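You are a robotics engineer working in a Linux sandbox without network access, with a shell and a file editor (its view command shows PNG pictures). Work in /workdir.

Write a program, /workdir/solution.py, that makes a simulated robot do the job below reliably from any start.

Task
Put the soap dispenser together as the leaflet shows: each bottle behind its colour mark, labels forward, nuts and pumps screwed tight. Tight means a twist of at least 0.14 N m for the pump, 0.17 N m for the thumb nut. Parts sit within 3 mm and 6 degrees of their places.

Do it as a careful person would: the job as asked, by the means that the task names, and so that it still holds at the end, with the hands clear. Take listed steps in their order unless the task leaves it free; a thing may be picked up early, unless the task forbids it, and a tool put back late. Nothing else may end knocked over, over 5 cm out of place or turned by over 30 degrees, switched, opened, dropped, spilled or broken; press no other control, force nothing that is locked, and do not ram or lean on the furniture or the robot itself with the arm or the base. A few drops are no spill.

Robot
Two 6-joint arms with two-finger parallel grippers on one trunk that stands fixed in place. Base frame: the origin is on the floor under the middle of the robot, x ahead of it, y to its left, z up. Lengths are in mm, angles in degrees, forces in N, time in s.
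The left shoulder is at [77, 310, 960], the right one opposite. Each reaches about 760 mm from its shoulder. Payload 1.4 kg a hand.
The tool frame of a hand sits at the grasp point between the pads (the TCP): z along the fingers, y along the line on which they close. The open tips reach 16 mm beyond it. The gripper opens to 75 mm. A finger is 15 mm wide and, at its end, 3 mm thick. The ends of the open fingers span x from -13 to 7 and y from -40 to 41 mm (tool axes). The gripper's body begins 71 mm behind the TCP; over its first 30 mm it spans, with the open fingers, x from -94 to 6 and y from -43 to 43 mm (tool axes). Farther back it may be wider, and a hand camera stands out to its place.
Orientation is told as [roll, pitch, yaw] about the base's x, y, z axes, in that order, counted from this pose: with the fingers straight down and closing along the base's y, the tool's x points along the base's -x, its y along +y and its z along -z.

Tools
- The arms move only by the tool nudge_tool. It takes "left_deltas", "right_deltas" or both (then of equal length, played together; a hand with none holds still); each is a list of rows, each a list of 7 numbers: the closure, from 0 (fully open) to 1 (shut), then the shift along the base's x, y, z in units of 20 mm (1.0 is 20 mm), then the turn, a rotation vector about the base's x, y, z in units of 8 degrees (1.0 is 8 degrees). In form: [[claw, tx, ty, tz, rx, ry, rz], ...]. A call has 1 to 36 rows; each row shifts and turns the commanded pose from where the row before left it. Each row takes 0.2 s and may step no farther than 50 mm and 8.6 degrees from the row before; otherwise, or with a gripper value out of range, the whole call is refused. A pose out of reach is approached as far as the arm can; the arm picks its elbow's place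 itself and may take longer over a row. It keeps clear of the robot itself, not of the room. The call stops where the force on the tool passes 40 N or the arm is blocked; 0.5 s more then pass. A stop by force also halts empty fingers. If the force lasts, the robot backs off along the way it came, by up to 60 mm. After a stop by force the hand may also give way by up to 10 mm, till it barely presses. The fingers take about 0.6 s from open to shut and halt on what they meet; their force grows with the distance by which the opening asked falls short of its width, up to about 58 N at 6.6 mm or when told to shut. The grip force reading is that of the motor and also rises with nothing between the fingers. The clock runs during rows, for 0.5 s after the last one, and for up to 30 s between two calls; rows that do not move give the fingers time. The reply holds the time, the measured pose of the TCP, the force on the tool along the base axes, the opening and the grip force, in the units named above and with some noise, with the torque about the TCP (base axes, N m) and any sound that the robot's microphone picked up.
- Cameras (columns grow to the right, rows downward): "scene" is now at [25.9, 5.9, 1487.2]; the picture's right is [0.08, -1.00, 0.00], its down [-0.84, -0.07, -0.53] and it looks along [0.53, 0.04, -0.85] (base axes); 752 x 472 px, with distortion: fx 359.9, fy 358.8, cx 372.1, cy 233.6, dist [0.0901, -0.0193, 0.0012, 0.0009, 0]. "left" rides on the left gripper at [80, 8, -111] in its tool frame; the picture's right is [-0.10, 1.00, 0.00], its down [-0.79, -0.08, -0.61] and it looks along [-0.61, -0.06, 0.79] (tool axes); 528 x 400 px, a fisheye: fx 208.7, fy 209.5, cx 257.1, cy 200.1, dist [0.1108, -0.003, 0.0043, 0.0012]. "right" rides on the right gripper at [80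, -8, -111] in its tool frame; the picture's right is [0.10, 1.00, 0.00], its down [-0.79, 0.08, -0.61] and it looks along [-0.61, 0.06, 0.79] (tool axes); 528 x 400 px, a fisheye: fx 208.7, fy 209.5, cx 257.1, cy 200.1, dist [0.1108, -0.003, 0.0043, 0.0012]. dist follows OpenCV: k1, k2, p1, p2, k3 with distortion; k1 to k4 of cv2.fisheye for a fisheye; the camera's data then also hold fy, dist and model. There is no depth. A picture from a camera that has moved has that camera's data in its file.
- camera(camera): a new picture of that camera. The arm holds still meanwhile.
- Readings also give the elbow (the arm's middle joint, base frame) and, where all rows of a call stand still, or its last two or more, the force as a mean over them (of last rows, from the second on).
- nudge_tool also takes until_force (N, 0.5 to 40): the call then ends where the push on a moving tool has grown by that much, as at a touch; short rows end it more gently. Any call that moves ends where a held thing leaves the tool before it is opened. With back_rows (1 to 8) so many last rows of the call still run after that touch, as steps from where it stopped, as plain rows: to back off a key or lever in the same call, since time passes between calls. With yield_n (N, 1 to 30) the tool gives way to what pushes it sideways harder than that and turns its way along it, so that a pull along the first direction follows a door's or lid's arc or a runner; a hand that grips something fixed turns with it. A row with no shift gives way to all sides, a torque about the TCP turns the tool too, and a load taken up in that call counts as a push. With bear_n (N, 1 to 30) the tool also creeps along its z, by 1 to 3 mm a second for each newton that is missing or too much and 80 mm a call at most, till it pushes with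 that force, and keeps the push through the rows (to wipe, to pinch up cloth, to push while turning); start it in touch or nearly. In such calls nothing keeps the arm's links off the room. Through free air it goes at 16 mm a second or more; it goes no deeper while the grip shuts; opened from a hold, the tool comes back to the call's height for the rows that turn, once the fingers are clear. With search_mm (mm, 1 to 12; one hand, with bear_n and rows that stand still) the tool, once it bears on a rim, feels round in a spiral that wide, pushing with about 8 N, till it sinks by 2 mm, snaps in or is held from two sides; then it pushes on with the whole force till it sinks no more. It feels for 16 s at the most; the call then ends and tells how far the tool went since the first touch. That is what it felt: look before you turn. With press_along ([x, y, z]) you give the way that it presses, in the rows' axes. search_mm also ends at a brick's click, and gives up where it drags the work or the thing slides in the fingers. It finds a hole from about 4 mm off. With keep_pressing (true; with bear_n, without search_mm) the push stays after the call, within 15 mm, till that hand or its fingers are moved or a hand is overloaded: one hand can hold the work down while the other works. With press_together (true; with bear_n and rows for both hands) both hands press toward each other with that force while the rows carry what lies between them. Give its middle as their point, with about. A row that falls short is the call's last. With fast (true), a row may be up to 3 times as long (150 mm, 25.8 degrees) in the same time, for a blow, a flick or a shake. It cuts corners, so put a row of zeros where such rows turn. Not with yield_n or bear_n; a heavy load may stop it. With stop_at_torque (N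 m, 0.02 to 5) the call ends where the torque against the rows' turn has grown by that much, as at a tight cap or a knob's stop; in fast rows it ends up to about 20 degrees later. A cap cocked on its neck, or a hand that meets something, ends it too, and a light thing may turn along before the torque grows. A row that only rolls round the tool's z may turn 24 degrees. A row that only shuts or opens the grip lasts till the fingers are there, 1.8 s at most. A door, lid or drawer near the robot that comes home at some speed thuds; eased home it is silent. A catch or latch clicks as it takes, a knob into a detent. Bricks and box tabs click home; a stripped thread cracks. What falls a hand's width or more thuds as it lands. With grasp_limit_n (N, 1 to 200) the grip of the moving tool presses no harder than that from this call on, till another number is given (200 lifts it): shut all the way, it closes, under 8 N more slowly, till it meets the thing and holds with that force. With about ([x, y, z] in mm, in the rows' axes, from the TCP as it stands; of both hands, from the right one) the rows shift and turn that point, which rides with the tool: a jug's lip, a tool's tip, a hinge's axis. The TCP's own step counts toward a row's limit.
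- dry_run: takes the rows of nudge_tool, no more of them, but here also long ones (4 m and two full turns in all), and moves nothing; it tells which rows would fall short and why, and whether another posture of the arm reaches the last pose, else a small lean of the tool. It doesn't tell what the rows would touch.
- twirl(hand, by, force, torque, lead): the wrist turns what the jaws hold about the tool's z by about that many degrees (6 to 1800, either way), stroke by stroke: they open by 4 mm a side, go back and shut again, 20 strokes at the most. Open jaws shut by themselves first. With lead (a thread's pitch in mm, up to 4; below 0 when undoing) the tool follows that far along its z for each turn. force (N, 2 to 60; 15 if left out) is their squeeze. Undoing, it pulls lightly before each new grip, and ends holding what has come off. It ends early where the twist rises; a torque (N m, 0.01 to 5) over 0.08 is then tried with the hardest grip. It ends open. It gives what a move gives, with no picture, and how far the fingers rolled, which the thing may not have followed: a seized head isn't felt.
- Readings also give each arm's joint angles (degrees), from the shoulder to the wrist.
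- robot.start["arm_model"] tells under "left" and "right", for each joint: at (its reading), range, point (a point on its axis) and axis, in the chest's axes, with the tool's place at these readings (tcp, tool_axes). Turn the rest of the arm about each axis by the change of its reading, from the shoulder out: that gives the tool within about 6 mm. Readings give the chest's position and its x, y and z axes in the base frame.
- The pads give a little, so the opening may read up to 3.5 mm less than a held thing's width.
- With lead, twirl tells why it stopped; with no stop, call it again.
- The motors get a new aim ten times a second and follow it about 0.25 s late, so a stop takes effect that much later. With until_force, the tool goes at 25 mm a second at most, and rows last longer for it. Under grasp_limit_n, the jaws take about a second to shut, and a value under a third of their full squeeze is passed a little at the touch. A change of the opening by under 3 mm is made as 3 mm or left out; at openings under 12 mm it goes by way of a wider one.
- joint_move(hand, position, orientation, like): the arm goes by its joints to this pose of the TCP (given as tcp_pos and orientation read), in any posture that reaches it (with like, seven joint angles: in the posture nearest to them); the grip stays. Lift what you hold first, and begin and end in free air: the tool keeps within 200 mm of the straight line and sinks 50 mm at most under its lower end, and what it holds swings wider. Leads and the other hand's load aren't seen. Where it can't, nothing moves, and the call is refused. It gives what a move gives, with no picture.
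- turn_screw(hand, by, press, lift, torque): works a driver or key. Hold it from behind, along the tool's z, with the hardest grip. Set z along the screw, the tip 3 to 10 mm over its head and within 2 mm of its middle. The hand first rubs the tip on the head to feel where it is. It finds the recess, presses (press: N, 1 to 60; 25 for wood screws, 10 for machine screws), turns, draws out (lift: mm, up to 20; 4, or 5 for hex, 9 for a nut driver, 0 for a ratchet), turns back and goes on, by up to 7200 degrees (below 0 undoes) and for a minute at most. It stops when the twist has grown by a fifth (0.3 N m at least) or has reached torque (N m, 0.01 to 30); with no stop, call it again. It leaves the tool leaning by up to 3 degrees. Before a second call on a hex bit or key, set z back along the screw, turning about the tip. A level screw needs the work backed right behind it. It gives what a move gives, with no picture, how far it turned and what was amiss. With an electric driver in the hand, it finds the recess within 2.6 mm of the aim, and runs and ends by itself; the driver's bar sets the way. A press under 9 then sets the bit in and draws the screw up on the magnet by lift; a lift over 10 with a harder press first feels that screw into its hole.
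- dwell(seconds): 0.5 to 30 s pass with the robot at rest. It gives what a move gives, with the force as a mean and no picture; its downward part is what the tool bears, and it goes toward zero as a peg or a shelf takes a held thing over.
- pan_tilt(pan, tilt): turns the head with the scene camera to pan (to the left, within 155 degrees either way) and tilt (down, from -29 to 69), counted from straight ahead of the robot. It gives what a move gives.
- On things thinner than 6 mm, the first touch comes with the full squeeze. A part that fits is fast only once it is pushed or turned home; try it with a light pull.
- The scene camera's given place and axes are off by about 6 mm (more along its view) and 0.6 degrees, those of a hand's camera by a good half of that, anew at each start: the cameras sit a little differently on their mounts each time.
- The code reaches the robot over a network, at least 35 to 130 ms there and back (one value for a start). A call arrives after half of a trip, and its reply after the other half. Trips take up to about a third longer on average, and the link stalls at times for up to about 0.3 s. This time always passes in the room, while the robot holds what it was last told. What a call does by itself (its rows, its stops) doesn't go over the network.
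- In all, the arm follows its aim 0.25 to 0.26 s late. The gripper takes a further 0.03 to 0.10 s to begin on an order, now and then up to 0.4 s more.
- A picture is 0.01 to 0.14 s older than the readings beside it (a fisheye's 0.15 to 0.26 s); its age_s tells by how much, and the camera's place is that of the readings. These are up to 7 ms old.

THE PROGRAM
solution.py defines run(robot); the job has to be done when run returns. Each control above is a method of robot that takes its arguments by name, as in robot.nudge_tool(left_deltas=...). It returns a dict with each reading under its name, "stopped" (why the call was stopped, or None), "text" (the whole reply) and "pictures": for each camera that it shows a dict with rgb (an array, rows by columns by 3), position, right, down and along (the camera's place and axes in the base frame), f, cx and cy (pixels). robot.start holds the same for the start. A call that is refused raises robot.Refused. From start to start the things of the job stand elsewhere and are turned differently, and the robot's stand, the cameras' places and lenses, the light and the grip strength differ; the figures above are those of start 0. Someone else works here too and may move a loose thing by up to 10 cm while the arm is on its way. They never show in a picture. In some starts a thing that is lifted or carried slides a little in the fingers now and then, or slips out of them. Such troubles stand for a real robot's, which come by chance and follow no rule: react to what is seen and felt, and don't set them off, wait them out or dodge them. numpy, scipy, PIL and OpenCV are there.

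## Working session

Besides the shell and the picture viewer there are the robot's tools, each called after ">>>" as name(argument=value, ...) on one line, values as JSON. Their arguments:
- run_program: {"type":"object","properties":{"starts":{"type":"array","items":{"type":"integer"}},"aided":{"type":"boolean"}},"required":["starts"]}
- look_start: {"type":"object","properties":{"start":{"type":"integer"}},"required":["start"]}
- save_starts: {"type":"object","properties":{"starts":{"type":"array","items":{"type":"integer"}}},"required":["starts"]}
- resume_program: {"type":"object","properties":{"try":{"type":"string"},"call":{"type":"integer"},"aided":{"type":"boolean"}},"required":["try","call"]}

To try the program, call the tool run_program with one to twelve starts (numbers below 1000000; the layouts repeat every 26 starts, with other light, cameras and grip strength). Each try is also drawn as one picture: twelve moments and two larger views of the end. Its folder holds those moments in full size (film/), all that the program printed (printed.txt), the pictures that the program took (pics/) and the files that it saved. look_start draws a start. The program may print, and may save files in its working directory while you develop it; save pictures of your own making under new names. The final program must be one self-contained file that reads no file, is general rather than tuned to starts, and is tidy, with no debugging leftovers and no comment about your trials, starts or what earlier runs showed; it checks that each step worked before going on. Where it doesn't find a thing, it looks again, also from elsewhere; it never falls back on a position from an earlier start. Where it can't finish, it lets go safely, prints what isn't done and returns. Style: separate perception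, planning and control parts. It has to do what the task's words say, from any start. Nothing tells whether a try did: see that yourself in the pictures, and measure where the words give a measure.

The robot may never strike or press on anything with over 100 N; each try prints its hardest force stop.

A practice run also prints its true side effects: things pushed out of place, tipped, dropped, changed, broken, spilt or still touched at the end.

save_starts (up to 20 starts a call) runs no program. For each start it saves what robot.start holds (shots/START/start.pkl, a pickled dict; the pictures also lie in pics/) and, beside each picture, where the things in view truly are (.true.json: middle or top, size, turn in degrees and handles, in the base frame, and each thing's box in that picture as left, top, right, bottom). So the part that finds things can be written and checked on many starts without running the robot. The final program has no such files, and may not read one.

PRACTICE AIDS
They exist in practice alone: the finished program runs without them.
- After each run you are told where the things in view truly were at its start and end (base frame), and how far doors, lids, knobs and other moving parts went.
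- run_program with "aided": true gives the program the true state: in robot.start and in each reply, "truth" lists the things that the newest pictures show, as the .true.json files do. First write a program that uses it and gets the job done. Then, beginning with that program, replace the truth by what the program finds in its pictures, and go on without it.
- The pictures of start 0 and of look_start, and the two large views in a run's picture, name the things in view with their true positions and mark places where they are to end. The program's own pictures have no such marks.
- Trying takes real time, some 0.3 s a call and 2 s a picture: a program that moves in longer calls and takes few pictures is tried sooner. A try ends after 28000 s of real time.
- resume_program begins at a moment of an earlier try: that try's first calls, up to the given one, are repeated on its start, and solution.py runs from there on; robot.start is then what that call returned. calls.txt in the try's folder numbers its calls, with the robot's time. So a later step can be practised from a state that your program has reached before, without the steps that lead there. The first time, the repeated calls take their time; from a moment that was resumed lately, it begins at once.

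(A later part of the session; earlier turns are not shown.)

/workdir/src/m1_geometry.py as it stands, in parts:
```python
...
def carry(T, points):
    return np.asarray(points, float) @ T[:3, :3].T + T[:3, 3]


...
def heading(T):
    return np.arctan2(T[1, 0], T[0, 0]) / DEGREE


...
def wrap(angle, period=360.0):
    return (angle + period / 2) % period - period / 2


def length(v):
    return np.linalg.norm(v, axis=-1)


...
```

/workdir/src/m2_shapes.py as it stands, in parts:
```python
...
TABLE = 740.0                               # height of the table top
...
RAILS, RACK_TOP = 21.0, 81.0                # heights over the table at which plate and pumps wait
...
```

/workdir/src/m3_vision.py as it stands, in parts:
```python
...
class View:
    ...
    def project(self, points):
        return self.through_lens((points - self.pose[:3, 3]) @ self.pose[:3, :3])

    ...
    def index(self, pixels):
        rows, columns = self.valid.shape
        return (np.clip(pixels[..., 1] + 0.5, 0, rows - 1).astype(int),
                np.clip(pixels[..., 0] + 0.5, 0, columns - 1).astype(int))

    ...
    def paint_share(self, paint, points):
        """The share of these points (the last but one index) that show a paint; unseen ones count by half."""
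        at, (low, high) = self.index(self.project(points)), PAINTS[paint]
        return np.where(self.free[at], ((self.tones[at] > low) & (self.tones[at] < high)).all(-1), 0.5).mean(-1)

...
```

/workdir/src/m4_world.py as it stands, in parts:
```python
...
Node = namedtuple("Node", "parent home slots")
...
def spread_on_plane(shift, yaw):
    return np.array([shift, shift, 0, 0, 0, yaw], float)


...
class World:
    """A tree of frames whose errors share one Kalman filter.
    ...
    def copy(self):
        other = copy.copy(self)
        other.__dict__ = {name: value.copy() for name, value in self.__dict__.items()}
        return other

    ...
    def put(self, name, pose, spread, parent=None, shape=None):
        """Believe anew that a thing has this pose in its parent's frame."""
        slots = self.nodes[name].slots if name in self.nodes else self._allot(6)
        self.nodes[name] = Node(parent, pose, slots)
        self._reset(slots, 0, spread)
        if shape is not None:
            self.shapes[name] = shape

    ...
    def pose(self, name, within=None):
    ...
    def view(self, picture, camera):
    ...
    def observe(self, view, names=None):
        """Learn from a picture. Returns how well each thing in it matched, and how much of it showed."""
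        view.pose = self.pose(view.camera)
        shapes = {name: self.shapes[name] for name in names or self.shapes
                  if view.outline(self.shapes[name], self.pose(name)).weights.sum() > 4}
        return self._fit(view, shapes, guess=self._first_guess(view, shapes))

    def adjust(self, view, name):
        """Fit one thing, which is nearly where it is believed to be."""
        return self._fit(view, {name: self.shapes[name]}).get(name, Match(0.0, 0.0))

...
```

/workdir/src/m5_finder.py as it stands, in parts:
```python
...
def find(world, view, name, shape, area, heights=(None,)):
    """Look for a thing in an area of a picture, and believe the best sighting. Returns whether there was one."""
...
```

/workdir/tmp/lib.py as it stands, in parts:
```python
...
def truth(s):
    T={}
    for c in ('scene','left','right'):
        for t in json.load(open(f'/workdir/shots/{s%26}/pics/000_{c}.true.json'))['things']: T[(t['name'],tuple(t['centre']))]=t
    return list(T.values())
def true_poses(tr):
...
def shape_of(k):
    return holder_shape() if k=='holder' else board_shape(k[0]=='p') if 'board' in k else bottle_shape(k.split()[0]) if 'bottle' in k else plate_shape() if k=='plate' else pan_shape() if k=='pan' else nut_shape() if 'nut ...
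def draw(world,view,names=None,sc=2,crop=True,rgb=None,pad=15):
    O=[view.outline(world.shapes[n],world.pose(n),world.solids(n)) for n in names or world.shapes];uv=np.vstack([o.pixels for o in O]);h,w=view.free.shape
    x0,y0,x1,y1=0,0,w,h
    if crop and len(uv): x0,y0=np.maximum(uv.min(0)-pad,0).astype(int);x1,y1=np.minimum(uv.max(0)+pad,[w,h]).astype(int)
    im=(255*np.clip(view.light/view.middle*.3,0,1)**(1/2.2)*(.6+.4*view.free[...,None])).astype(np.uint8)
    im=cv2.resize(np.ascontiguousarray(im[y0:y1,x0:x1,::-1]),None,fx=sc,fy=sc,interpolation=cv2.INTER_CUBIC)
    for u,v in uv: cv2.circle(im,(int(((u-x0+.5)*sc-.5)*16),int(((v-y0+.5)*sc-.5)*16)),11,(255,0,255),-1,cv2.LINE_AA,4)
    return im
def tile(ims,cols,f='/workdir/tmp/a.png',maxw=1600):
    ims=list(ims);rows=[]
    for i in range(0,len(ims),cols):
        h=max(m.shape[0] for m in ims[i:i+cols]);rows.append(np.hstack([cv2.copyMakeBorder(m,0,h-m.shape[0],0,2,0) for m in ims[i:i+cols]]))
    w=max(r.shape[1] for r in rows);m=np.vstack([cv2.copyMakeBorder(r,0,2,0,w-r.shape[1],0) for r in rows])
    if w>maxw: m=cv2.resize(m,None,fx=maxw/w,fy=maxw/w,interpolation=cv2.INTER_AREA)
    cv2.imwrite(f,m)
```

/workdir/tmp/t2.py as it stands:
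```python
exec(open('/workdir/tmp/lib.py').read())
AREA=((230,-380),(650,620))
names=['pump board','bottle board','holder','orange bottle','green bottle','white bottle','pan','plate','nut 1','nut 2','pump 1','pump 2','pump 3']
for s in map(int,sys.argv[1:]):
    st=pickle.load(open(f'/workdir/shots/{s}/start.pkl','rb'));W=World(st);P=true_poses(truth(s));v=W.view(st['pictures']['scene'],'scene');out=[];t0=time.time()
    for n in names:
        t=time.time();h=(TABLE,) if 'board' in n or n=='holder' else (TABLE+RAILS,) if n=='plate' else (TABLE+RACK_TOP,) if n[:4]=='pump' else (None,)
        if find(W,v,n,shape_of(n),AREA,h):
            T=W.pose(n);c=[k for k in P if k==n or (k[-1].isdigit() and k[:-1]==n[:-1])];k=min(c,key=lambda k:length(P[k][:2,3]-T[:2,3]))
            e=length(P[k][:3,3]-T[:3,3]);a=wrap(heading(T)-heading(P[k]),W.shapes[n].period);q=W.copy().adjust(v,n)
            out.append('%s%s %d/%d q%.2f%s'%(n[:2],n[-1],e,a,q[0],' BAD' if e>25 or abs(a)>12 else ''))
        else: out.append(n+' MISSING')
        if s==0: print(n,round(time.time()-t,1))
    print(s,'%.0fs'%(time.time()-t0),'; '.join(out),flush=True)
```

>>> run_program(starts=[26,27,28,29,30,31,32,33,34,35,36,37], aided=true)

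```text
start 26: the program ran to its end; ended at 37 s after 13 calls; force stops 0; side effects: none; picture: runs/022_start26/film.png
truly, at the start (base frame, mm): dispenser holder middle [467.0, 77.0, 798.0], turned -64.0 degrees; shampoo refill bottle middle [546.0, 324.0, 806.0], turned -30.0 degrees; conditioner refill bottle middle [487.0, 420.0, 806.0], turned -119.0 degrees; body wash refill bottle middle [456.0, 303.0, 806.0], turned -143.0 degrees; lock plate middle [414.0, -154.0, 763.0], turned 6.0 degrees; drip pan middle [357.0, 403.0, 757.0], turned -83.0 degrees; pump middle [558.0, -134.0, 813.0], turned -84.0 degrees; pump middle [565.0, -204.0, 813.0], turned -84.0 degrees; pump middle [572.0, -274.0, 813.0], turned -84.0 degrees; thumb nut middle [373.0, -269.0, 756.0], turned -166.0 degrees; thumb nut middle [473.0, -277.0, 756.0], turned -61.0 degrees; note block middle [308.0, 585.0, 780.0], turned -86.0 degrees; bottle board middle [449.0, 390.0, 744.0], turned -83.0 degrees; steel cup middle [308.0, 680.0, 777.0], turned -90.0 degrees; green caddy middle [485.0, 630.0, 772.0], turned -90.0 degrees; pump board middle [456.0, -215.0, 780.0], turned -84.0 degrees
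truly, at the end (base frame, mm): dispenser holder middle [467.0, 77.0, 798.0], turned -64.0 degrees; shampoo refill bottle middle [546.0, 324.0, 806.0], turned -30.0 degrees; conditioner refill bottle middle [487.0, 420.0, 806.0], turned -119.0 degrees; body wash refill bottle middle [456.0, 303.0, 806.0], turned -143.0 degrees; lock plate middle [414.0, -154.0, 763.0], turned 6.0 degrees; drip pan middle [357.0, 403.0, 757.0], turned -83.0 degrees; pump middle [558.0, -134.0, 813.0], turned -84.0 degrees; pump middle [565.0, -204.0, 813.0], turned -84.0 degrees; pump middle [572.0, -274.0, 813.0], turned -84.0 degrees; thumb nut middle [373.0, -269.0, 756.0], turned -166.0 degrees; thumb nut middle [473.0, -277.0, 756.0], turned -61.0 degrees; pump board middle [456.0, -215.0, 780.0], turned -84.0 degrees; note block middle [308.0, 585.0, 780.0], turned -86.0 degrees; steel cup middle [308.0, 680.0, 777.0], turned -90.0 degrees; green caddy middle [485.0, 630.0, 772.0], turned -90.0 degrees; bottle board middle [449.0, 390.0, 744.0], turned -83.0 degrees

start 27: the program ran to its end; ended at 37 s after 13 calls; force stops 0; side effects: none; picture: runs/022_start27/film.png
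truly, at the start (base frame, mm): dispenser holder middle [429.0, 134.0, 798.0], turned -12.0 degrees; shampoo refill bottle middle [555.0, 401.0, 806.0], turned -81.0 degrees; conditioner refill bottle middle [479.0, 502.0, 806.0], turned -75.0 degrees; body wash refill bottle middle [444.0, 401.0, 806.0], turned -31.0 degrees; lock plate middle [413.0, -109.0, 763.0], turned 1.0 degrees; drip pan middle [351.0, 350.0, 757.0], turned 112.0 degrees; pump middle [559.0, -101.0, 813.0], turned -89.0 degrees; pump middle [560.0, -171.0, 813.0], turned -89.0 degrees; pump middle [561.0, -241.0, 813.0], turned -89.0 degrees; thumb nut middle [351.0, -220.0, 756.0], turned -89.0 degrees; thumb nut middle [480.0, -223.0, 756.0], turned 111.0 degrees; note block middle [308.0, 635.0, 780.0], turned -86.0 degrees; bottle board middle [443.0, 439.0, 744.0], turned -81.0 degrees; steel cup middle [308.0, 730.0, 777.0], turned -90.0 degrees; green caddy middle [485.0, 680.0, 772.0], turned -90.0 degrees; pump board middle [450.0, -173.0, 780.0], turned -89.0 degrees
truly, at the end (base frame, mm): dispenser holder middle [429.0, 134.0, 798.0], turned -12.0 degrees; shampoo refill bottle middle [555.0, 401.0, 806.0], turned -81.0 degrees; conditioner refill bottle middle [479.0, 502.0, 806.0], turned -75.0 degrees; body wash refill bottle middle [444.0, 401.0, 806.0], turned -31.0 degrees; lock plate middle [413.0, -109.0, 763.0], turned 1.0 degrees; drip pan middle [351.0, 350.0, 757.0], turned 112.0 degrees; pump middle [559.0, -101.0, 813.0], turned -89.0 degrees; pump middle [560.0, -171.0, 813.0], turned -89.0 degrees; pump middle [561.0, -241.0, 813.0], turned -89.0 degrees; thumb nut middle [351.0, -220.0, 756.0], turned -89.0 degrees; thumb nut middle [480.0, -223.0,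 756.0], turned 111.0 degrees; pump board middle [450.0, -173.0, 780.0], turned -89.0 degrees; note block middle [308.0, 635.0, 780.0], turned -86.0 degrees; steel cup middle [308.0, 730.0, 777.0], turned -90.0 degrees; bottle board middle [443.0, 439.0, 744.0], turned -81.0 degrees; green caddy middle [485.0, 680.0, 772.0], turned -90.0 degrees

start 28: the program ran to its end; ended at 38 s after 13 calls; force stops 0; side effects: none; picture: runs/022_start28/film.png
truly, at the start (base frame, mm): dispenser holder middle [488.0, 132.0, 798.0], turned -49.0 degrees; shampoo refill bottle middle [555.0, 378.0, 806.0], turned -90.0 degrees; conditioner refill bottle middle [510.0, 488.0, 806.0], turned -90.0 degrees; body wash refill bottle middle [450.0, 378.0, 806.0], turned -90.0 degrees; lock plate middle [403.0, -86.0, 763.0], turned 2.0 degrees; drip pan middle [341.0, 449.0, 757.0], turned -52.0 degrees; pump middle [549.0, -77.0, 813.0], turned -88.0 degrees; pump middle [551.0, -147.0, 813.0], turned -88.0 degrees; pump middle [553.0, -217.0, 813.0], turned -88.0 degrees; thumb nut middle [342.0, -198.0, 756.0], turned -88.0 degrees; thumb nut middle [448.0, -180.0, 756.0], turned -81.0 degrees; note block middle [308.0, 635.0, 780.0], turned -86.0 degrees; bottle board middle [450.0, 433.0, 744.0], turned -90.0 degrees; steel cup middle [308.0, 730.0, 777.0], turned -90.0 degrees; green caddy middle [485.0, 680.0, 772.0], turned -90.0 degrees; pump board middle [441.0, -150.0, 780.0], turned -88.0 degrees
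truly, at the end (base frame, mm): dispenser holder middle [488.0, 132.0, 798.0], turned -49.0 degrees; shampoo refill bottle middle [555.0, 378.0, 806.0], turned -90.0 degrees; conditioner refill bottle middle [510.0, 488.0, 806.0], turned -90.0 degrees; body wash refill bottle middle [450.0, 378.0, 806.0], turned -90.0 degrees; lock plate middle [403.0, -86.0, 763.0], turned 2.0 degrees; drip pan middle [341.0, 449.0, 757.0], turned -52.0 degrees; pump middle [549.0, -77.0, 813.0], turned -88.0 degrees; pump middle [551.0, -147.0, 813.0], turned -88.0 degrees; pump middle [553.0, -217.0, 813.0], turned -88.0 degrees; thumb nut middle [342.0, -198.0, 756.0], turned -88.0 degrees; thumb nut middle [448.0, -180.0, 756.0], turned -81.0 degrees; pump board middle [441.0, -150.0, 780.0], turned -88.0 degrees; note block middle [308.0, 635.0, 780.0], turned -86.0 degrees; steel cup middle [308.0, 730.0, 777.0], turned -90.0 degrees; bottle board middle [450.0, 433.0, 744.0], turned -90.0 degrees; green caddy middle [485.0, 680.0, 772.0], turned -90.0 degrees

start 29: the program ran to its end; ended at 37 s after 13 calls; force stops 0; side effects: none; picture: runs/022_start29/film.png
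truly, at the start (base frame, mm): dispenser holder middle [370.0, 115.0, 798.0], turned 10.0 degrees; shampoo refill bottle middle [492.0, 391.0, 806.0], turned -98.0 degrees; conditioner refill bottle middle [463.0, 507.0, 806.0], turned -98.0 degrees; body wash refill bottle middle [388.0, 406.0, 806.0], turned -98.0 degrees; lock plate middle [375.0, -52.0, 763.0], turned -6.0 degrees; drip pan middle [302.0, 558.0, 757.0], turned -25.0 degrees; pump middle [520.0, -62.0, 813.0], turned -96.0 degrees; pump middle [513.0, -131.0, 813.0], turned -96.0 degrees; pump middle [506.0, -201.0, 813.0], turned -96.0 degrees; thumb nut middle [319.0, -176.0, 756.0], turned 133.0 degrees; thumb nut middle [431.0, -182.0, 756.0], turned -138.0 degrees; bottle board middle [396.0, 461.0, 744.0], turned -98.0 degrees; note block middle [258.0, 685.0, 780.0], turned -86.0 degrees; steel cup middle [258.0, 780.0, 777.0], turned -90.0 degrees; green caddy middle [435.0, 730.0, 772.0], turned -90.0 degrees; pump board middle [404.0, -120.0, 780.0], turned -96.0 degrees
truly, at the end (base frame, mm): dispenser holder middle [370.0, 115.0, 798.0], turned 10.0 degrees; shampoo refill bottle middle [492.0, 391.0, 806.0], turned -98.0 degrees; conditioner refill bottle middle [463.0, 507.0, 806.0], turned -98.0 degrees; body wash refill bottle middle [388.0, 406.0, 806.0], turned -98.0 degrees; lock plate middle [375.0, -52.0, 763.0], turned -6.0 degrees; drip pan middle [302.0, 558.0, 757.0], turned -25.0 degrees; pump middle [520.0, -62.0, 813.0], turned -96.0 degrees; pump middle [513.0, -131.0, 813.0], turned -96.0 degrees; pump middle [506.0, -201.0, 813.0], turned -96.0 degrees; thumb nut middle [319.0, -176.0, 756.0], turned 133.0 degrees; thumb nut middle [431.0, -182.0, 756.0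], turned -138.0 degrees; pump board middle [404.0, -120.0, 780.0], turned -96.0 degrees; note block middle [258.0, 685.0, 780.0], turned -86.0 degrees; steel cup middle [258.0, 780.0, 777.0], turned -90.0 degrees; bottle board middle [396.0, 461.0, 744.0], turned -98.0 degrees; green caddy middle [435.0, 730.0, 772.0], turned -90.0 degrees

start 30: the program ran to its end; ended at 38 s after 13 calls; force stops 0; side effects: none; picture: runs/022_start30/film.png
truly, at the start (base frame, mm): dispenser holder middle [488.0, 77.0, 798.0], turned 103.0 degrees; shampoo refill bottle middle [554.0, 325.0, 806.0], turned -91.0 degrees; conditioner refill bottle middle [512.0, 436.0, 806.0], turned -91.0 degrees; body wash refill bottle middle [449.0, 327.0, 806.0], turned -91.0 degrees; lock plate middle [429.0, -131.0, 763.0], turned -2.0 degrees; drip pan middle [341.0, 308.0, 757.0], turned -125.0 degrees; pump middle [575.0, -131.0, 813.0], turned -92.0 degrees; pump middle [572.0, -201.0, 813.0], turned -92.0 degrees; pump middle [570.0, -271.0, 813.0], turned -92.0 degrees; thumb nut middle [361.0, -239.0, 756.0], turned -92.0 degrees; thumb nut middle [459.0, -224.0, 756.0], turned -137.0 degrees; note block middle [308.0, 585.0, 780.0], turned -86.0 degrees; bottle board middle [451.0, 382.0, 744.0], turned -91.0 degrees; steel cup middle [308.0, 680.0, 777.0], turned -90.0 degrees; green caddy middle [485.0, 630.0, 772.0], turned -90.0 degrees; pump board middle [463.0, -197.0, 780.0], turned -92.0 degrees
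truly, at the end (base frame, mm): dispenser holder middle [488.0, 77.0, 798.0], turned 103.0 degrees; shampoo refill bottle middle [554.0, 325.0, 806.0], turned -91.0 degrees; conditioner refill bottle middle [512.0, 436.0, 806.0], turned -91.0 degrees; body wash refill bottle middle [449.0, 327.0, 806.0], turned -91.0 degrees; lock plate middle [429.0, -131.0, 763.0], turned -2.0 degrees; drip pan middle [341.0, 308.0, 757.0], turned -125.0 degrees; pump middle [575.0, -131.0, 813.0], turned -92.0 degrees; pump middle [572.0, -201.0, 813.0], turned -92.0 degrees; pump middle [570.0, -271.0, 813.0], turned -92.0 degrees; thumb nut middle [361.0, -239.0, 756.0], turned -92.0 degrees; thumb nut middle [459.0, -224.0, 756.0], turned -137.0 degrees; pump board middle [463.0, -197.0, 780.0], turned -92.0 degrees; note block middle [308.0, 585.0, 780.0], turned -86.0 degrees; steel cup middle [308.0, 680.0, 777.0], turned -90.0 degrees; green caddy middle [485.0, 630.0, 772.0], turned -90.0 degrees; bottle board middle [451.0, 382.0, 744.0], turned -91.0 degrees

start 31: the program ran to its end; ended at 37 s after 13 calls; force stops 0; side effects: none; picture: runs/022_start31/film.png
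truly, at the start (base frame, mm): dispenser holder middle [374.0, 150.0, 798.0], turned 18.0 degrees; shampoo refill bottle middle [505.0, 444.0, 806.0], turned -87.0 degrees; conditioner refill bottle middle [452.0, 530.0, 806.0], turned -151.0 degrees; body wash refill bottle middle [405.0, 422.0, 806.0], turned -152.0 degrees; lock plate middle [355.0, -71.0, 763.0], turned 1.0 degrees; drip pan middle [290.0, 454.0, 757.0], turned 67.0 degrees; pump middle [500.0, -64.0, 813.0], turned -89.0 degrees; pump middle [501.0, -134.0, 813.0], turned -89.0 degrees; pump middle [503.0, -204.0, 813.0], turned -89.0 degrees; thumb nut middle [293.0, -182.0, 756.0], turned -89.0 degrees; thumb nut middle [393.0, -189.0, 756.0], turned 67.0 degrees; note block middle [258.0, 685.0, 780.0], turned -86.0 degrees; bottle board middle [397.0, 493.0, 744.0], turned -87.0 degrees; steel cup middle [258.0, 780.0, 777.0], turned -90.0 degrees; green caddy middle [435.0, 730.0, 772.0], turned -90.0 degrees; pump board middle [392.0, -135.0, 780.0], turned -89.0 degrees
truly, at the end (base frame, mm): dispenser holder middle [374.0, 150.0, 798.0], turned 18.0 degrees; shampoo refill bottle middle [505.0, 444.0, 806.0], turned -87.0 degrees; conditioner refill bottle middle [452.0, 530.0, 806.0], turned -151.0 degrees; body wash refill bottle middle [405.0, 422.0, 806.0], turned -152.0 degrees; lock plate middle [355.0, -71.0, 763.0], turned 1.0 degrees; drip pan middle [290.0, 454.0, 757.0], turned 67.0 degrees; pump middle [500.0, -64.0, 813.0], turned -89.0 degrees; pump middle [501.0, -134.0, 813.0], turned -89.0 degrees; pump middle [503.0, -204.0, 813.0], turned -89.0 degrees; thumb nut middle [293.0, -182.0, 756.0], turned -89.0 degrees; thumb nut middle [393.0, -189.0, 756.0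], turned 67.0 degrees; pump board middle [392.0, -135.0, 780.0], turned -89.0 degrees; note block middle [258.0, 685.0, 780.0], turned -86.0 degrees; steel cup middle [258.0, 780.0, 777.0], turned -90.0 degrees; bottle board middle [397.0, 493.0, 744.0], turned -87.0 degrees; green caddy middle [435.0, 730.0, 772.0], turned -90.0 degrees

start 32: the program ran to its end; ended at 41 s after 13 calls; force stops 0; side effects: none; picture: runs/022_start32/film.png
truly, at the start (base frame, mm): dispenser holder middle [444.0, 137.0, 798.0], turned 175.0 degrees; shampoo refill bottle middle [487.0, 295.0, 806.0], turned -91.0 degrees; conditioner refill bottle middle [445.0, 406.0, 806.0], turned -91.0 degrees; body wash refill bottle middle [382.0, 297.0, 806.0], turned -91.0 degrees; lock plate middle [362.0, -69.0, 763.0], turned 5.0 degrees; drip pan middle [293.0, 418.0, 757.0], turned -89.0 degrees; pump middle [507.0, -53.0, 813.0], turned -85.0 degrees; pump middle [513.0, -122.0, 813.0], turned -85.0 degrees; pump middle [518.0, -192.0, 813.0], turned -85.0 degrees; thumb nut middle [344.0, -194.0, 756.0], turned -162.0 degrees; thumb nut middle [387.0, -178.0, 756.0], turned -85.0 degrees; bottle board middle [383.0, 352.0, 744.0], turned -91.0 degrees; pump board middle [404.0, -131.0, 780.0], turned -85.0 degrees; leaflet middle [728.0, 148.0, 873.0], turned -79.0 degrees; note block middle [258.0, 585.0, 780.0], turned -86.0 degrees
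truly, at the end (base frame, mm): dispenser holder middle [444.0, 137.0, 798.0], turned 175.0 degrees; shampoo refill bottle middle [487.0, 295.0, 806.0], turned -91.0 degrees; conditioner refill bottle middle [445.0, 406.0, 806.0], turned -91.0 degrees; body wash refill bottle middle [382.0, 297.0, 806.0], turned -91.0 degrees; lock plate middle [362.0, -69.0, 763.0], turned 5.0 degrees; drip pan middle [293.0, 418.0, 757.0], turned -89.0 degrees; pump middle [507.0, -53.0, 813.0], turned -85.0 degrees; pump middle [513.0, -122.0, 813.0], turned -85.0 degrees; pump middle [518.0, -192.0, 813.0], turned -85.0 degrees; thumb nut middle [344.0, -194.0, 756.0], turned -162.0 degrees; thumb nut middle [387.0, -178.0, 756.0], turned -85.0 degrees; pump board middle [404.0, -131.0, 780.0], turned -85.0 degrees; note block middle [258.0, 585.0, 780.0], turned -86.0 degrees; steel cup middle [258.0, 680.0, 777.0], turned -90.0 degrees; green caddy middle [435.0, 630.0, 772.0], turned -90.0 degrees; bottle board middle [383.0, 352.0, 744.0], turned -91.0 degrees

start 33: the program ran to its end; ended at 39 s after 13 calls; force stops 0; side effects: none; picture: runs/022_start33/film.png
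truly, at the start (base frame, mm): dispenser holder middle [399.0, 183.0, 798.0], turned -159.0 degrees; shampoo refill bottle middle [497.0, 408.0, 806.0], turned -85.0 degrees; conditioner refill bottle middle [437.0, 484.0, 806.0], turned 108.0 degrees; body wash refill bottle middle [392.0, 399.0, 806.0], turned -85.0 degrees; lock plate middle [369.0, -52.0, 763.0], turned -3.0 degrees; drip pan middle [358.0, 559.0, 757.0], turned 10.0 degrees; pump middle [514.0, -56.0, 813.0], turned -93.0 degrees; pump middle [510.0, -125.0, 813.0], turned -93.0 degrees; pump middle [506.0, -195.0, 813.0], turned -93.0 degrees; thumb nut middle [298.0, -158.0, 756.0], turned -93.0 degrees; thumb nut middle [383.0, -145.0, 756.0], turned -27.0 degrees; bottle board middle [388.0, 454.0, 744.0], turned -85.0 degrees; pump board middle [401.0, -119.0, 780.0], turned -93.0 degrees; leaflet middle [728.0, 236.0, 873.0], turned -92.0 degrees
truly, at the end (base frame, mm): dispenser holder middle [399.0, 183.0, 798.0], turned -159.0 degrees; shampoo refill bottle middle [497.0, 408.0, 806.0], turned -85.0 degrees; conditioner refill bottle middle [437.0, 484.0, 806.0], turned 108.0 degrees; body wash refill bottle middle [392.0, 399.0, 806.0], turned -85.0 degrees; lock plate middle [369.0, -52.0, 763.0], turned -3.0 degrees; drip pan middle [358.0, 559.0, 757.0], turned 10.0 degrees; pump middle [514.0, -56.0, 813.0], turned -93.0 degrees; pump middle [510.0, -125.0, 813.0], turned -93.0 degrees; pump middle [506.0, -195.0, 813.0], turned -93.0 degrees; thumb nut middle [298.0, -158.0, 756.0], turned -93.0 degrees; thumb nut middle [383.0, -145.0, 756.0], turned -27.0 degrees; pump board middle [401.0, -119.0, 780.0], turned -93.0 degrees; note block middle [258.0, 685.0, 780.0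], turned -86.0 degrees; steel cup middle [258.0, 780.0, 777.0], turned -90.0 degrees; bottle board middle [388.0, 454.0, 744.0], turned -85.0 degrees; green caddy middle [435.0, 730.0, 772.0], turned -90.0 degrees

start 34: the program ran to its end; ended at 42 s after 13 calls; force stops 0; side effects: none; picture: runs/022_start34/film.png
truly, at the start (base frame, mm): dispenser holder middle [490.0, 79.0, 798.0], turned -13.0 degrees; shampoo refill bottle middle [545.0, 291.0, 806.0], turned -3.0 degrees; conditioner refill bottle middle [488.0, 394.0, 806.0], turned -78.0 degrees; body wash refill bottle middle [452.0, 274.0, 806.0], turned -78.0 degrees; lock plate middle [419.0, -104.0, 763.0], turned -2.0 degrees; drip pan middle [344.0, 379.0, 757.0], turned 132.0 degrees; pump middle [565.0, -105.0, 813.0], turned -92.0 degrees; pump middle [562.0, -175.0, 813.0], turned -92.0 degrees; pump middle [559.0, -245.0, 813.0], turned -92.0 degrees; thumb nut middle [363.0, -223.0, 756.0], turned -72.0 degrees; thumb nut middle [478.0, -217.0, 756.0], turned 134.0 degrees; note block middle [308.0, 535.0, 780.0], turned -86.0 degrees; steel cup middle [308.0, 630.0, 777.0], turned -90.0 degrees; pump board middle [453.0, -171.0, 780.0], turned -92.0 degrees; green caddy middle [485.0, 580.0, 772.0], turned -90.0 degrees; bottle board middle [441.0, 328.0, 744.0], turned -78.0 degrees
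truly, at the end (base frame, mm): dispenser holder middle [490.0, 79.0, 798.0], turned -13.0 degrees; shampoo refill bottle middle [545.0, 291.0, 806.0], turned -3.0 degrees; conditioner refill bottle middle [488.0, 394.0, 806.0], turned -78.0 degrees; body wash refill bottle middle [452.0, 274.0, 806.0], turned -78.0 degrees; lock plate middle [419.0, -104.0, 763.0], turned -2.0 degrees; drip pan middle [344.0, 379.0, 757.0], turned 132.0 degrees; pump middle [565.0, -105.0, 813.0], turned -92.0 degrees; pump middle [562.0, -175.0, 813.0], turned -92.0 degrees; pump middle [559.0, -245.0, 813.0], turned -92.0 degrees; thumb nut middle [363.0, -223.0, 756.0], turned -72.0 degrees; thumb nut middle [478.0, -217.0, 756.0], turned 134.0 degrees; pump board middle [453.0, -171.0, 780.0], turned -92.0 degrees; note block middle [308.0, 535.0, 780.0], turned -86.0 degrees; steel cup middle [308.0, 630.0, 777.0], turned -90.0 degrees; leaflet middle [762.0, 0.0, 873.0], turned -95.0 degrees; green caddy middle [485.0, 580.0, 772.0], turned -90.0 degrees

start 35: the program ran to its end; ended at 41 s after 13 calls; force stops 0; side effects: none; picture: runs/022_start35/film.png
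truly, at the start (base frame, mm): dispenser holder middle [343.0, 160.0, 798.0], turned 177.0 degrees; shampoo refill bottle middle [479.0, 389.0, 806.0], turned -98.0 degrees; conditioner refill bottle middle [435.0, 489.0, 806.0], turned 127.0 degrees; body wash refill bottle middle [375.0, 403.0, 806.0], turned -98.0 degrees; lock plate middle [374.0, 26.0, 763.0], turned -1.0 degrees; drip pan middle [315.0, 485.0, 757.0], turned 82.0 degrees; pump middle [520.0, 28.0, 813.0], turned -91.0 degrees; pump middle [518.0, -42.0, 813.0], turned -91.0 degrees; pump middle [517.0, -112.0, 813.0], turned -91.0 degrees; thumb nut middle [327.0, -101.0, 756.0], turned -139.0 degrees; thumb nut middle [403.0, -83.0, 756.0], turned -100.0 degrees; bottle board middle [382.0, 458.0, 744.0], turned -98.0 degrees; pump board middle [409.0, -40.0, 780.0], turned -91.0 degrees; leaflet middle [689.0, 158.0, 873.0], turned -91.0 degrees
truly, at the end (base frame, mm): dispenser holder middle [343.0, 160.0, 798.0], turned 177.0 degrees; shampoo refill bottle middle [479.0, 389.0, 806.0], turned -98.0 degrees; conditioner refill bottle middle [435.0, 489.0, 806.0], turned 127.0 degrees; body wash refill bottle middle [375.0, 403.0, 806.0], turned -98.0 degrees; lock plate middle [374.0, 26.0, 763.0], turned -1.0 degrees; drip pan middle [315.0, 485.0, 757.0], turned 82.0 degrees; pump middle [520.0, 28.0, 813.0], turned -91.0 degrees; pump middle [518.0, -42.0, 813.0], turned -91.0 degrees; pump middle [517.0, -112.0, 813.0], turned -91.0 degrees; thumb nut middle [327.0, -101.0, 756.0], turned -139.0 degrees; thumb nut middle [403.0, -83.0, 756.0], turned -100.0 degrees; pump board middle [409.0, -40.0, 780.0], turned -91.0 degrees; note block middle [258.0, 685.0, 780.0], turned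 -86.0 degrees; bottle board middle [382.0, 458.0, 744.0], turned -98.0 degrees; steel cup middle [258.0, 780.0, 777.0], turned -90.0 degrees; leaflet middle [689.0, 158.0, 873.0], turned -91.0 degrees

start 36: the program ran to its end; ended at 36 s after 13 calls; force stops 0; side effects: none; picture: runs/022_start36/film.png
truly, at the start (base frame, mm): dispenser holder middle [424.0, 174.0, 798.0], turned 28.0 degrees; shampoo refill bottle middle [553.0, 381.0, 806.0], turned -92.0 degrees; conditioner refill bottle middle [511.0, 492.0, 806.0], turned -92.0 degrees; body wash refill bottle middle [448.0, 384.0, 806.0], turned -92.0 degrees; lock plate middle [395.0, -109.0, 763.0], turned 6.0 degrees; drip pan middle [358.0, 536.0, 757.0], turned 166.0 degrees; pump middle [539.0, -90.0, 813.0], turned -84.0 degrees; pump middle [546.0, -159.0, 813.0], turned -84.0 degrees; pump middle [553.0, -229.0, 813.0], turned -84.0 degrees; thumb nut middle [379.0, -219.0, 756.0], turned 140.0 degrees; thumb nut middle [471.0, -224.0, 756.0], turned -15.0 degrees; note block middle [308.0, 635.0, 780.0], turned -86.0 degrees; bottle board middle [450.0, 439.0, 744.0], turned -92.0 degrees; steel cup middle [308.0, 730.0, 777.0], turned -90.0 degrees; green caddy middle [485.0, 680.0, 772.0], turned -90.0 degrees; pump board middle [437.0, -170.0, 780.0], turned -84.0 degrees
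truly, at the end (base frame, mm): dispenser holder middle [424.0, 174.0, 798.0], turned 28.0 degrees; shampoo refill bottle middle [553.0, 381.0, 806.0], turned -92.0 degrees; conditioner refill bottle middle [511.0, 492.0, 806.0], turned -92.0 degrees; body wash refill bottle middle [448.0, 384.0, 806.0], turned -92.0 degrees; lock plate middle [395.0, -109.0, 763.0], turned 6.0 degrees; drip pan middle [358.0, 536.0, 757.0], turned 166.0 degrees; pump middle [539.0, -90.0, 813.0], turned -84.0 degrees; pump middle [546.0, -159.0, 813.0], turned -84.0 degrees; pump middle [553.0, -229.0, 813.0], turned -84.0 degrees; thumb nut middle [379.0, -219.0, 756.0], turned 140.0 degrees; thumb nut middle [471.0, -224.0, 756.0], turned -15.0 degrees; pump board middle [437.0, -170.0, 780.0], turned -84.0 degrees; note block middle [308.0, 635.0, 780.0], turned -86.0 degrees; steel cup middle [308.0, 730.0, 777.0], turned -90.0 degrees; bottle board middle [450.0, 439.0, 744.0], turned -92.0 degrees; green caddy middle [485.0, 680.0, 772.0], turned -90.0 degrees

start 37: the program ran to its end; ended at 38 s after 13 calls; force stops 0; side effects: none; picture: runs/022_start37/film.png
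truly, at the start (base frame, mm): dispenser holder middle [484.0, 7.0, 798.0], turned -76.0 degrees; shampoo refill bottle middle [509.0, 284.0, 806.0], turned -88.0 degrees; conditioner refill bottle middle [460.0, 392.0, 806.0], turned -88.0 degrees; body wash refill bottle middle [422.0, 272.0, 806.0], turned 117.0 degrees; lock plate middle [363.0, -198.0, 763.0], turned -4.0 degrees; drip pan middle [310.0, 246.0, 757.0], turned 125.0 degrees; pump middle [508.0, -203.0, 813.0], turned -94.0 degrees; pump middle [504.0, -273.0, 813.0], turned -94.0 degrees; pump middle [499.0, -343.0, 813.0], turned -94.0 degrees; thumb nut middle [291.0, -303.0, 756.0], turned -94.0 degrees; thumb nut middle [371.0, -309.0, 756.0], turned -94.0 degrees; note block middle [258.0, 535.0, 780.0], turned -86.0 degrees; bottle board middle [402.0, 335.0, 744.0], turned -88.0 degrees; green caddy middle [435.0, 580.0, 772.0], turned -90.0 degrees; steel cup middle [258.0, 630.0, 777.0], turned -90.0 degrees; pump board middle [394.0, -265.0, 780.0], turned -94.0 degrees
truly, at the end (base frame, mm): dispenser holder middle [484.0, 7.0, 798.0], turned -76.0 degrees; shampoo refill bottle middle [509.0, 284.0, 806.0], turned -88.0 degrees; conditioner refill bottle middle [460.0, 392.0, 806.0], turned -88.0 degrees; body wash refill bottle middle [422.0, 272.0, 806.0], turned 117.0 degrees; lock plate middle [363.0, -198.0, 763.0], turned -4.0 degrees; drip pan middle [310.0, 246.0, 757.0], turned 125.0 degrees; pump middle [508.0, -203.0, 813.0], turned -94.0 degrees; pump middle [504.0, -273.0, 813.0], turned -94.0 degrees; pump middle [499.0, -343.0, 813.0], turned -94.0 degrees; thumb nut middle [291.0, -303.0, 756.0], turned -94.0 degrees; thumb nut middle [371.0, -309.0, 756.0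], turned -94.0 degrees; pump board middle [394.0, -265.0, 780.0], turned -94.0 degrees; note block middle [258.0, 535.0, 780.0], turned -86.0 degrees; steel cup middle [258.0, 630.0, 777.0], turned -90.0 degrees; green caddy middle [435.0, 580.0, 772.0], turned -90.0 degrees; bottle board middle [402.0, 335.0, 744.0], turned -88.0 degrees
```

```bash
cd /workdir; pkill -f t2.py; export OMP_NUM_THREADS=1; cat > tmp/t3.py <<'E'
exec(open('/workdir/tmp/lib.py').read())
AREA=((230,-400),(650,640))
names=['holder','pump board','bottle board','orange bottle','green bottle','pan','plate','white bottle','nut 1','nut 2','pump 1','pump 2','pump 3']
for s in map(int,sys.argv[1:]):
    st,views,tr=pickle.load(open(f'/workdir/runs/022_start{s}/views.pkl','rb'));W=World(st);P=true_poses(truth(s));v=W.view(views[0][1],'scene');out=[];t0=time.time()
    for n in names:
        t=time.time();h=(TABLE,) if 'board' in n or n=='holder' else (TABLE+RAILS,) if n=='plate' else (TABLE+RACK_TOP,) if n[:4]=='pump' else (None,)
        if find(W,v,n,shape_of(n),AREA,h):
            T=W.pose(n);c=[k for k in P if k==n or (k[-1].isdigit() and k[:-1]==n[:-1])];k=min(c,key=lambda k:length(P[k][:2,3]-T[:2,3]))
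            e=length(P[k][:3,3]-T[:3,3]);a=wrap(heading(T)-heading(P[k]),W.shapes[n].period);q=W.copy().adjust(v,n)
            out.append('%s%s %d%s'%(n[:2],n[-1],100*q[0],' BAD %d/%d'%(e,a) if e>25 or (abs(a)>12 and n[:5]!='pump ') else ''))
        else: out.append(n+' MISSING')
    print(s,'%.0fs'%(time.time()-t0),'; '.join(out),flush=True)
    cv2.imwrite(f'/workdir/tmp/s{s}.jpg',draw(W,v,crop=False,sc=1))
    W.nodes={k:tuple(x) for k,x in W.nodes.items()};W.shapes=list(W.shapes);pickle.dump(W.__dict__,open(f'/workdir/tmp/w{s}.pkl','wb'))
E
python3 tmp/t3.py 26 28 30 32 34 36 > tmp/t3a.txt 2>&1 & python3 tmp/t3.py 27 29 31 33 35 37 > tmp/t3b.txt 2>&1; wait; cat tmp/t3a.txt tmp/t3b.txt; python3 -c "
exec(open('/workdir/tmp/lib.py').read())
tile([cv2.imread(f'tmp/s{s}.jpg')[60:400] for s in range(26,38)],3,maxw=1800)"
```

```text
26 24s hor 74; pud 74; bod 76; ore 67; gre 74; pan 84; ple 86; whe 73; nu1 78; nu2 77; pu1 69; pu2 70; pu3 66
28 25s hor 69; pud 75; bod 72; ore 74; gre 73; pan 84; ple 86; whe 67; nu1 77; nu2 76; pu1 70; pu2 70; pu3 69
30 22s hor 72; pud 73; bod 69; ore 75; gre 73; pan 84; ple 86; whe 68; nu1 78; nu2 76; pu1 71; pu2 70; pump 3 MISSING
32 29s hor 69; pud 75; bod 68; ore 73; gre 73; pan 80; ple 86; whe 69; nu1 78; nut 2 MISSING; pu1 70; pu2 65; pump 3 MISSING
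34 22s hor 72; pud 76; bod 71; ore 68; gre 74; pan 83; ple 86; whe 70; nu1 79; nu2 81; pu1 72; pu2 71; pu3 69
36 12s hor 68; pud 72; bod 68; ore 76; gre 73; pan 84; ple 86; whe 65; nu1 79; nu2 79; pu1 68; pu2 69; pump 3 MISSING
27 41s hor 73; pud 75; bod 70; ore 75; gre 73; pan 85; ple 86; whe 74; nu1 78; nu2 76; pu1 70; pu2 70; pu3 70
29 20s hor 73; pud 75; bod 70; ore 75; gre 74; pan 85; ple 86; whe 64; nu1 79; nu2 78; pu1 67; pu2 69; pu3 64
31 22s hor 68; pud 75; bod 74; ore 73; gre 75; pan 83; ple 86; whe 69; nu1 77; nu2 77; pu1 70; pu2 70; pu3 68
33 20s hor 68; pud 74; bod 66; ore 70; gre 71; pan 78; ple 86; whe 72; nu1 77; nut 2 MISSING; pu1 71; pu2 66; pu3 68
35 23s hor 74; pud 75; bod 72; ore 71; gre 72; pan 80; ple 86; whe 72; nu1 82; nu2 78; pu1 70; pu2 71; pu3 68
37 19s hor 71; pud 75; bod 70; ore 68; gre 72; pan 83; ple 86; whe 69; nu1 80; nu2 78; pu1 69; pu2 70; pu3 66
```

View /workdir/tmp/a.png

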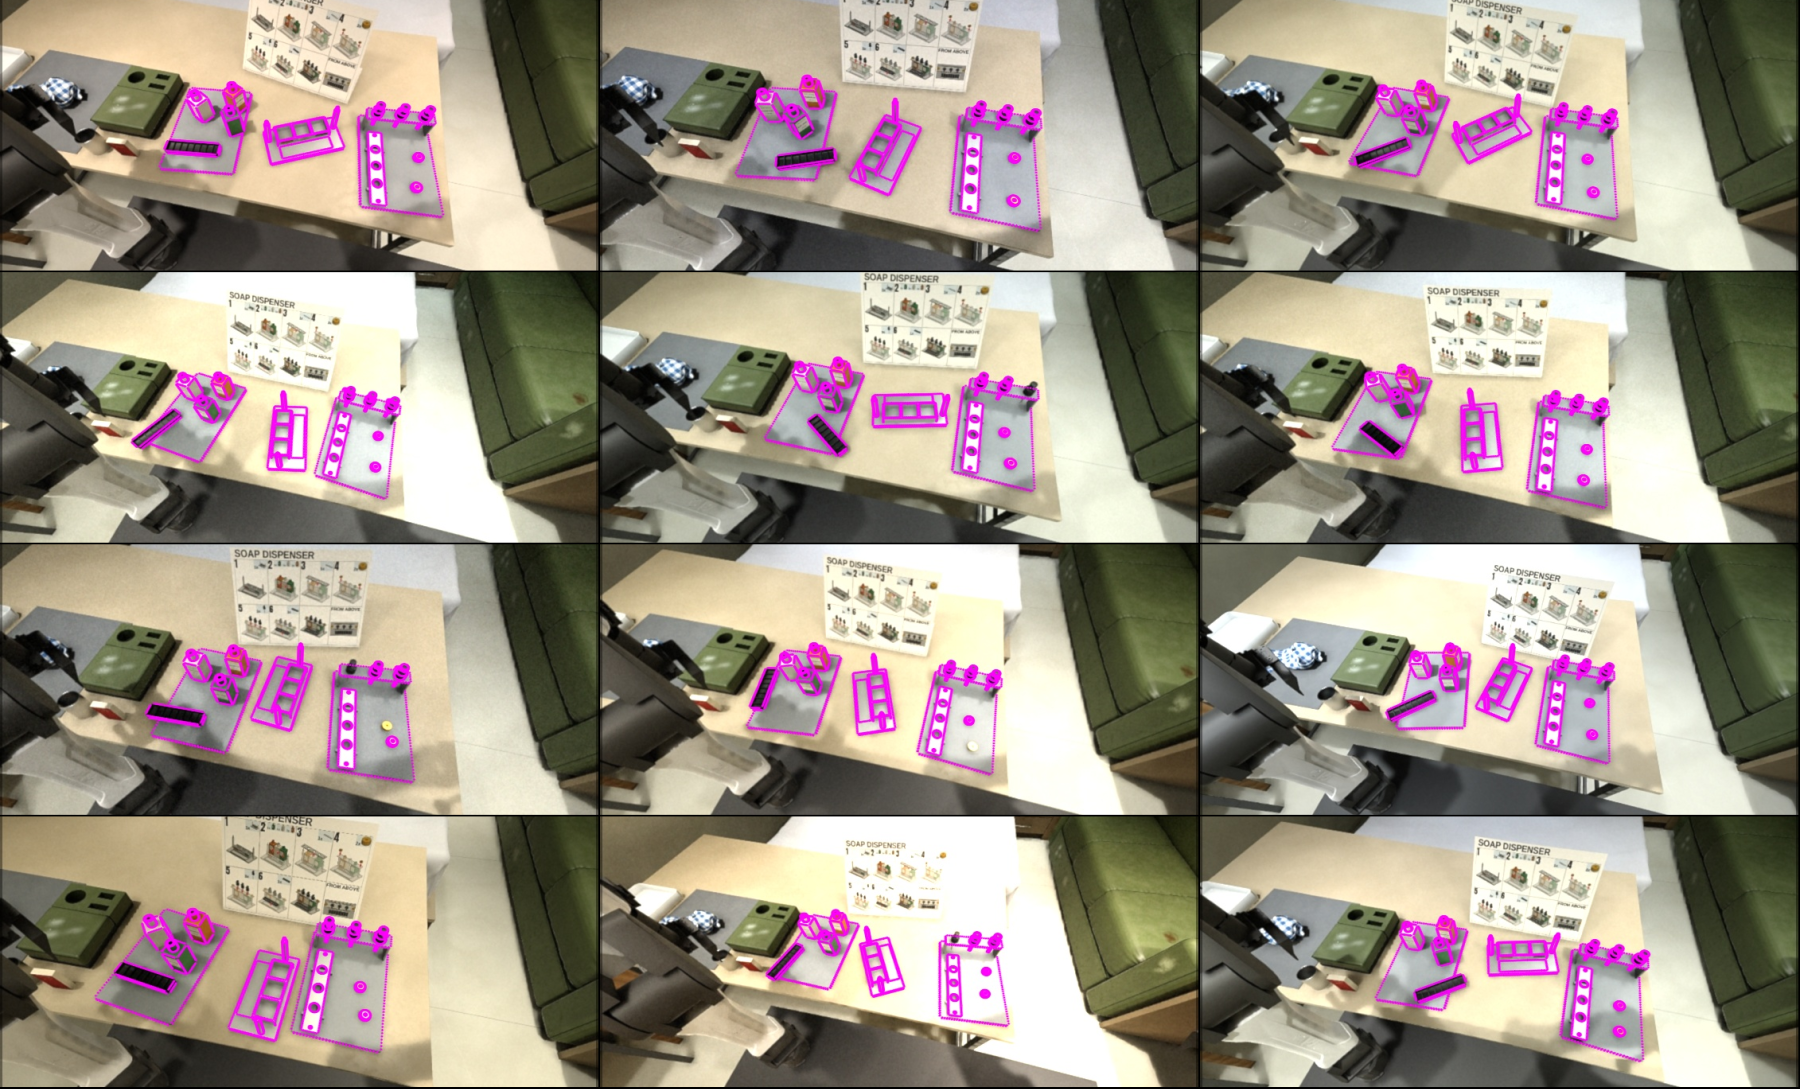

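```bash
cd /workdir; export OMP_NUM_THREADS=1; cat >> tmp/lib.py <<'E'
def load_world(f):
    W=World.__new__(World);W.__dict__=pickle.load(open(f,'rb')) if isinstance(f,str) else f;W.nodes={k:Node(*v) for k,v in W.nodes.items()};W.shapes={k:shape_of(k) for k in W.shapes};return W
E
cat > tmp/t4.py <<'E'
exec(open('/workdir/tmp/lib.py').read())
ims=[]
for s in (30,32,33,36):
    st,views,tr=pickle.load(open(f'/workdir/runs/022_start{s}/views.pkl','rb'));W=World(st);P=true_poses(truth(s));v=W.view(views[0][1],'scene')
    for k,T in P.items(): W.put(k,T,spread_on_plane(1,.5),None,shape_of(k))
    W.observe(v)
    for k in P:
        if k[-1].isdigit():
            pts=carry(W.pose(k),W.shapes[k].patches);print(s,k,v.paint_share(W.shapes[k].paint,pts),v.tones[v.index(v.project(pts))].round(1).tolist())
            u=v.project(pts).mean(0).astype(int);ims.append(cv2.resize(views[0][1]['rgb'][u[1]-20:u[1]+20,u[0]-20:u[0]+20,::-1],None,fx=5,fy=5,interpolation=cv2.INTER_CUBIC))
tile(ims,5)
E
python3 tmp/t4.py
```

```text
30 pump 1 1.0 [[-3.200000047683716, -0.10000000149011612, -0.10000000149011612], [-3.0999999046325684, -0.10000000149011612, -0.20000000298023224], [-2.200000047683716, -0.10000000149011612, -0.10000000149011612], [-1.600000023841858, -0.10000000149011612, -0.10000000149011612], [-1.0, -0.10000000149011612, -0.10000000149011612]]
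30 pump 2 0.8 [[-2.9000000953674316, -0.10000000149011612, -0.10000000149011612], [-2.700000047683716, -0.10000000149011612, -0.10000000149011612], [-2.4000000953674316, -0.10000000149011612, -0.20000000298023224], [-2.5, -0.10000000149011612, -0.10000000149011612], [-0.8999999761581421, -0.10000000149011612, -0.0]]
30 pump 3 0.8 [[-3.4000000953674316, -0.20000000298023224, -0.20000000298023224], [-2.200000047683716, -0.0, -0.10000000149011612], [-2.700000047683716, -0.10000000149011612, -0.20000000298023224], [-3.299999952316284, -0.10000000149011612, -0.20000000298023224], [-0.8999999761581421, -0.0, -0.10000000149011612]]
30 nut 1 1.0 [[1.5, 0.4000000059604645, -1.899999976158142], [1.5, 0.4000000059604645, -2.0999999046325684], [1.5, 0.4000000059604645, -2.0999999046325684], [1.2000000476837158, 0.4000000059604645, -2.0999999046325684]]
30 nut 2 1.0 [[1.100000023841858, 0.4000000059604645, -2.0], [0.8999999761581421, 0.5, -2.0999999046325684], [1.100000023841858, 0.4000000059604645, -1.899999976158142], [1.0, 0.4000000059604645, -2.200000047683716]]
32 pump 1 1.0 [[-3.0999999046325684, 0.10000000149011612, -0.10000000149011612], [-3.5, -0.0, -0.0], [-2.799999952316284, 0.10000000149011612, -0.10000000149011612], [-1.7999999523162842, -0.0, -0.10000000149011612], [-1.399999976158142, 0.10000000149011612, -0.0]]
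32 pump 2 1.0 [[-3.200000047683716, 0.10000000149011612, 0.0], [-3.200000047683716, 0.0, -0.20000000298023224], [-3.200000047683716, -0.10000000149011612, -0.20000000298023224], [-2.5999999046325684, 0.10000000149011612, -0.10000000149011612], [-1.0, -0.0, -0.10000000149011612]]
32 pump 3 1.0 [[-3.4000000953674316, 0.0, -0.0], [-2.9000000953674316, 0.0, -0.10000000149011612], [-2.5, -0.0, -0.10000000149011612], [-3.5999999046325684, 0.10000000149011612, 0.0], [-1.0, 0.0, -0.10000000149011612]]
32 nut 1 1.0 [[1.7000000476837158, 0.10000000149011612, -1.399999976158142], [1.600000023841858, 0.10000000149011612, -1.5], [1.7999999523162842, 0.10000000149011612, -1.2999999523162842], [1.7000000476837158, 0.20000000298023224, -1.5]]
32 nut 2 1.0 [[1.600000023841858, 0.30000001192092896, -1.600000023841858], [1.5, 0.4000000059604645, -1.7000000476837158], [1.600000023841858, 0.30000001192092896, -1.7000000476837158], [1.399999976158142, 0.4000000059604645, -1.7999999523162842]]
33 pump 1 0.8 [[-3.0, 0.0, -0.20000000298023224], [-2.799999952316284, 0.10000000149011612, -0.30000001192092896], [-1.5, 0.10000000149011612, -0.10000000149011612], [-1.0, 0.0, -0.20000000298023224], [-0.6000000238418579, 0.10000000149011612, -0.20000000298023224]]
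33 pump 2 0.6 [[-3.0999999046325684, 0.10000000149011612, -0.20000000298023224], [-2.4000000953674316, 0.0, -0.30000001192092896], [-2.0999999046325684, 0.10000000149011612, -0.20000000298023224], [-0.800000011920929, 0.0, -0.20000000298023224], [-0.5, 0.10000000149011612, -0.10000000149011612]]
33 pump 3 0.8 [[-3.0999999046325684, 0.10000000149011612, -0.20000000298023224], [-1.899999976158142, 0.10000000149011612, -0.20000000298023224], [-2.4000000953674316, 0.10000000149011612, -0.20000000298023224], [-1.7000000476837158, 0.0, -0.20000000298023224], [-0.4000000059604645, 0.10000000149011612, -0.10000000149011612]]
33 nut 1 0.5 [[2.299999952316284, -0.0, -0.699999988079071], [2.299999952316284, -0.0, -0.800000011920929], [2.299999952316284, -0.0, -1.0], [2.200000047683716, 0.0, -0.8999999761581421]]
33 nut 2 1.0 [[2.0999999046325684, 0.10000000149011612, -1.2999999523162842], [2.0999999046325684, 0.10000000149011612, -1.2999999523162842], [2.0, 0.20000000298023224, -1.5], [2.0, 0.10000000149011612, -1.399999976158142]]
36 pump 1 0.6 [[-2.299999952316284, 0.30000001192092896, -0.20000000298023224], [-2.299999952316284, 0.30000001192092896, -0.4000000059604645], [-2.0999999046325684, 0.20000000298023224, -0.30000001192092896], [-0.4000000059604645, 0.10000000149011612, -0.20000000298023224], [0.10000000149011612, 0.10000000149011612, -0.20000000298023224]]
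36 pump 2 0.8 [[-2.5999999046325684, 0.10000000149011612, -0.30000001192092896], [-2.0, 0.20000000298023224, -0.4000000059604645], [-2.200000047683716, 0.20000000298023224, -0.30000001192092896], [-2.4000000953674316, 0.20000000298023224, -0.30000001192092896], [0.20000000298023224, 0.20000000298023224, -0.20000000298023224]]
36 pump 3 0.8 [[-1.7000000476837158, 0.10000000149011612, -0.30000001192092896], [-1.100000023841858, 0.20000000298023224, -0.30000001192092896], [-1.899999976158142, 0.20000000298023224, -0.30000001192092896], [-3.200000047683716, 0.30000001192092896, -0.5], [0.4000000059604645, 0.10000000149011612, -0.20000000298023224]]
36 nut 1 1.0 [[2.299999952316284, 0.10000000149011612, -1.2999999523162842], [2.4000000953674316, 0.20000000298023224, -1.2999999523162842], [2.5, 0.10000000149011612, -1.100000023841858], [2.5, 0.10000000149011612, -1.2999999523162842]]
36 nut 2 1.0 [[2.0999999046325684, 0.5, -1.7999999523162842], [2.0999999046325684, 0.5, -1.7999999523162842], [2.0, 0.6000000238418579, -1.7999999523162842], [2.0, 0.6000000238418579, -1.899999976158142]]
```

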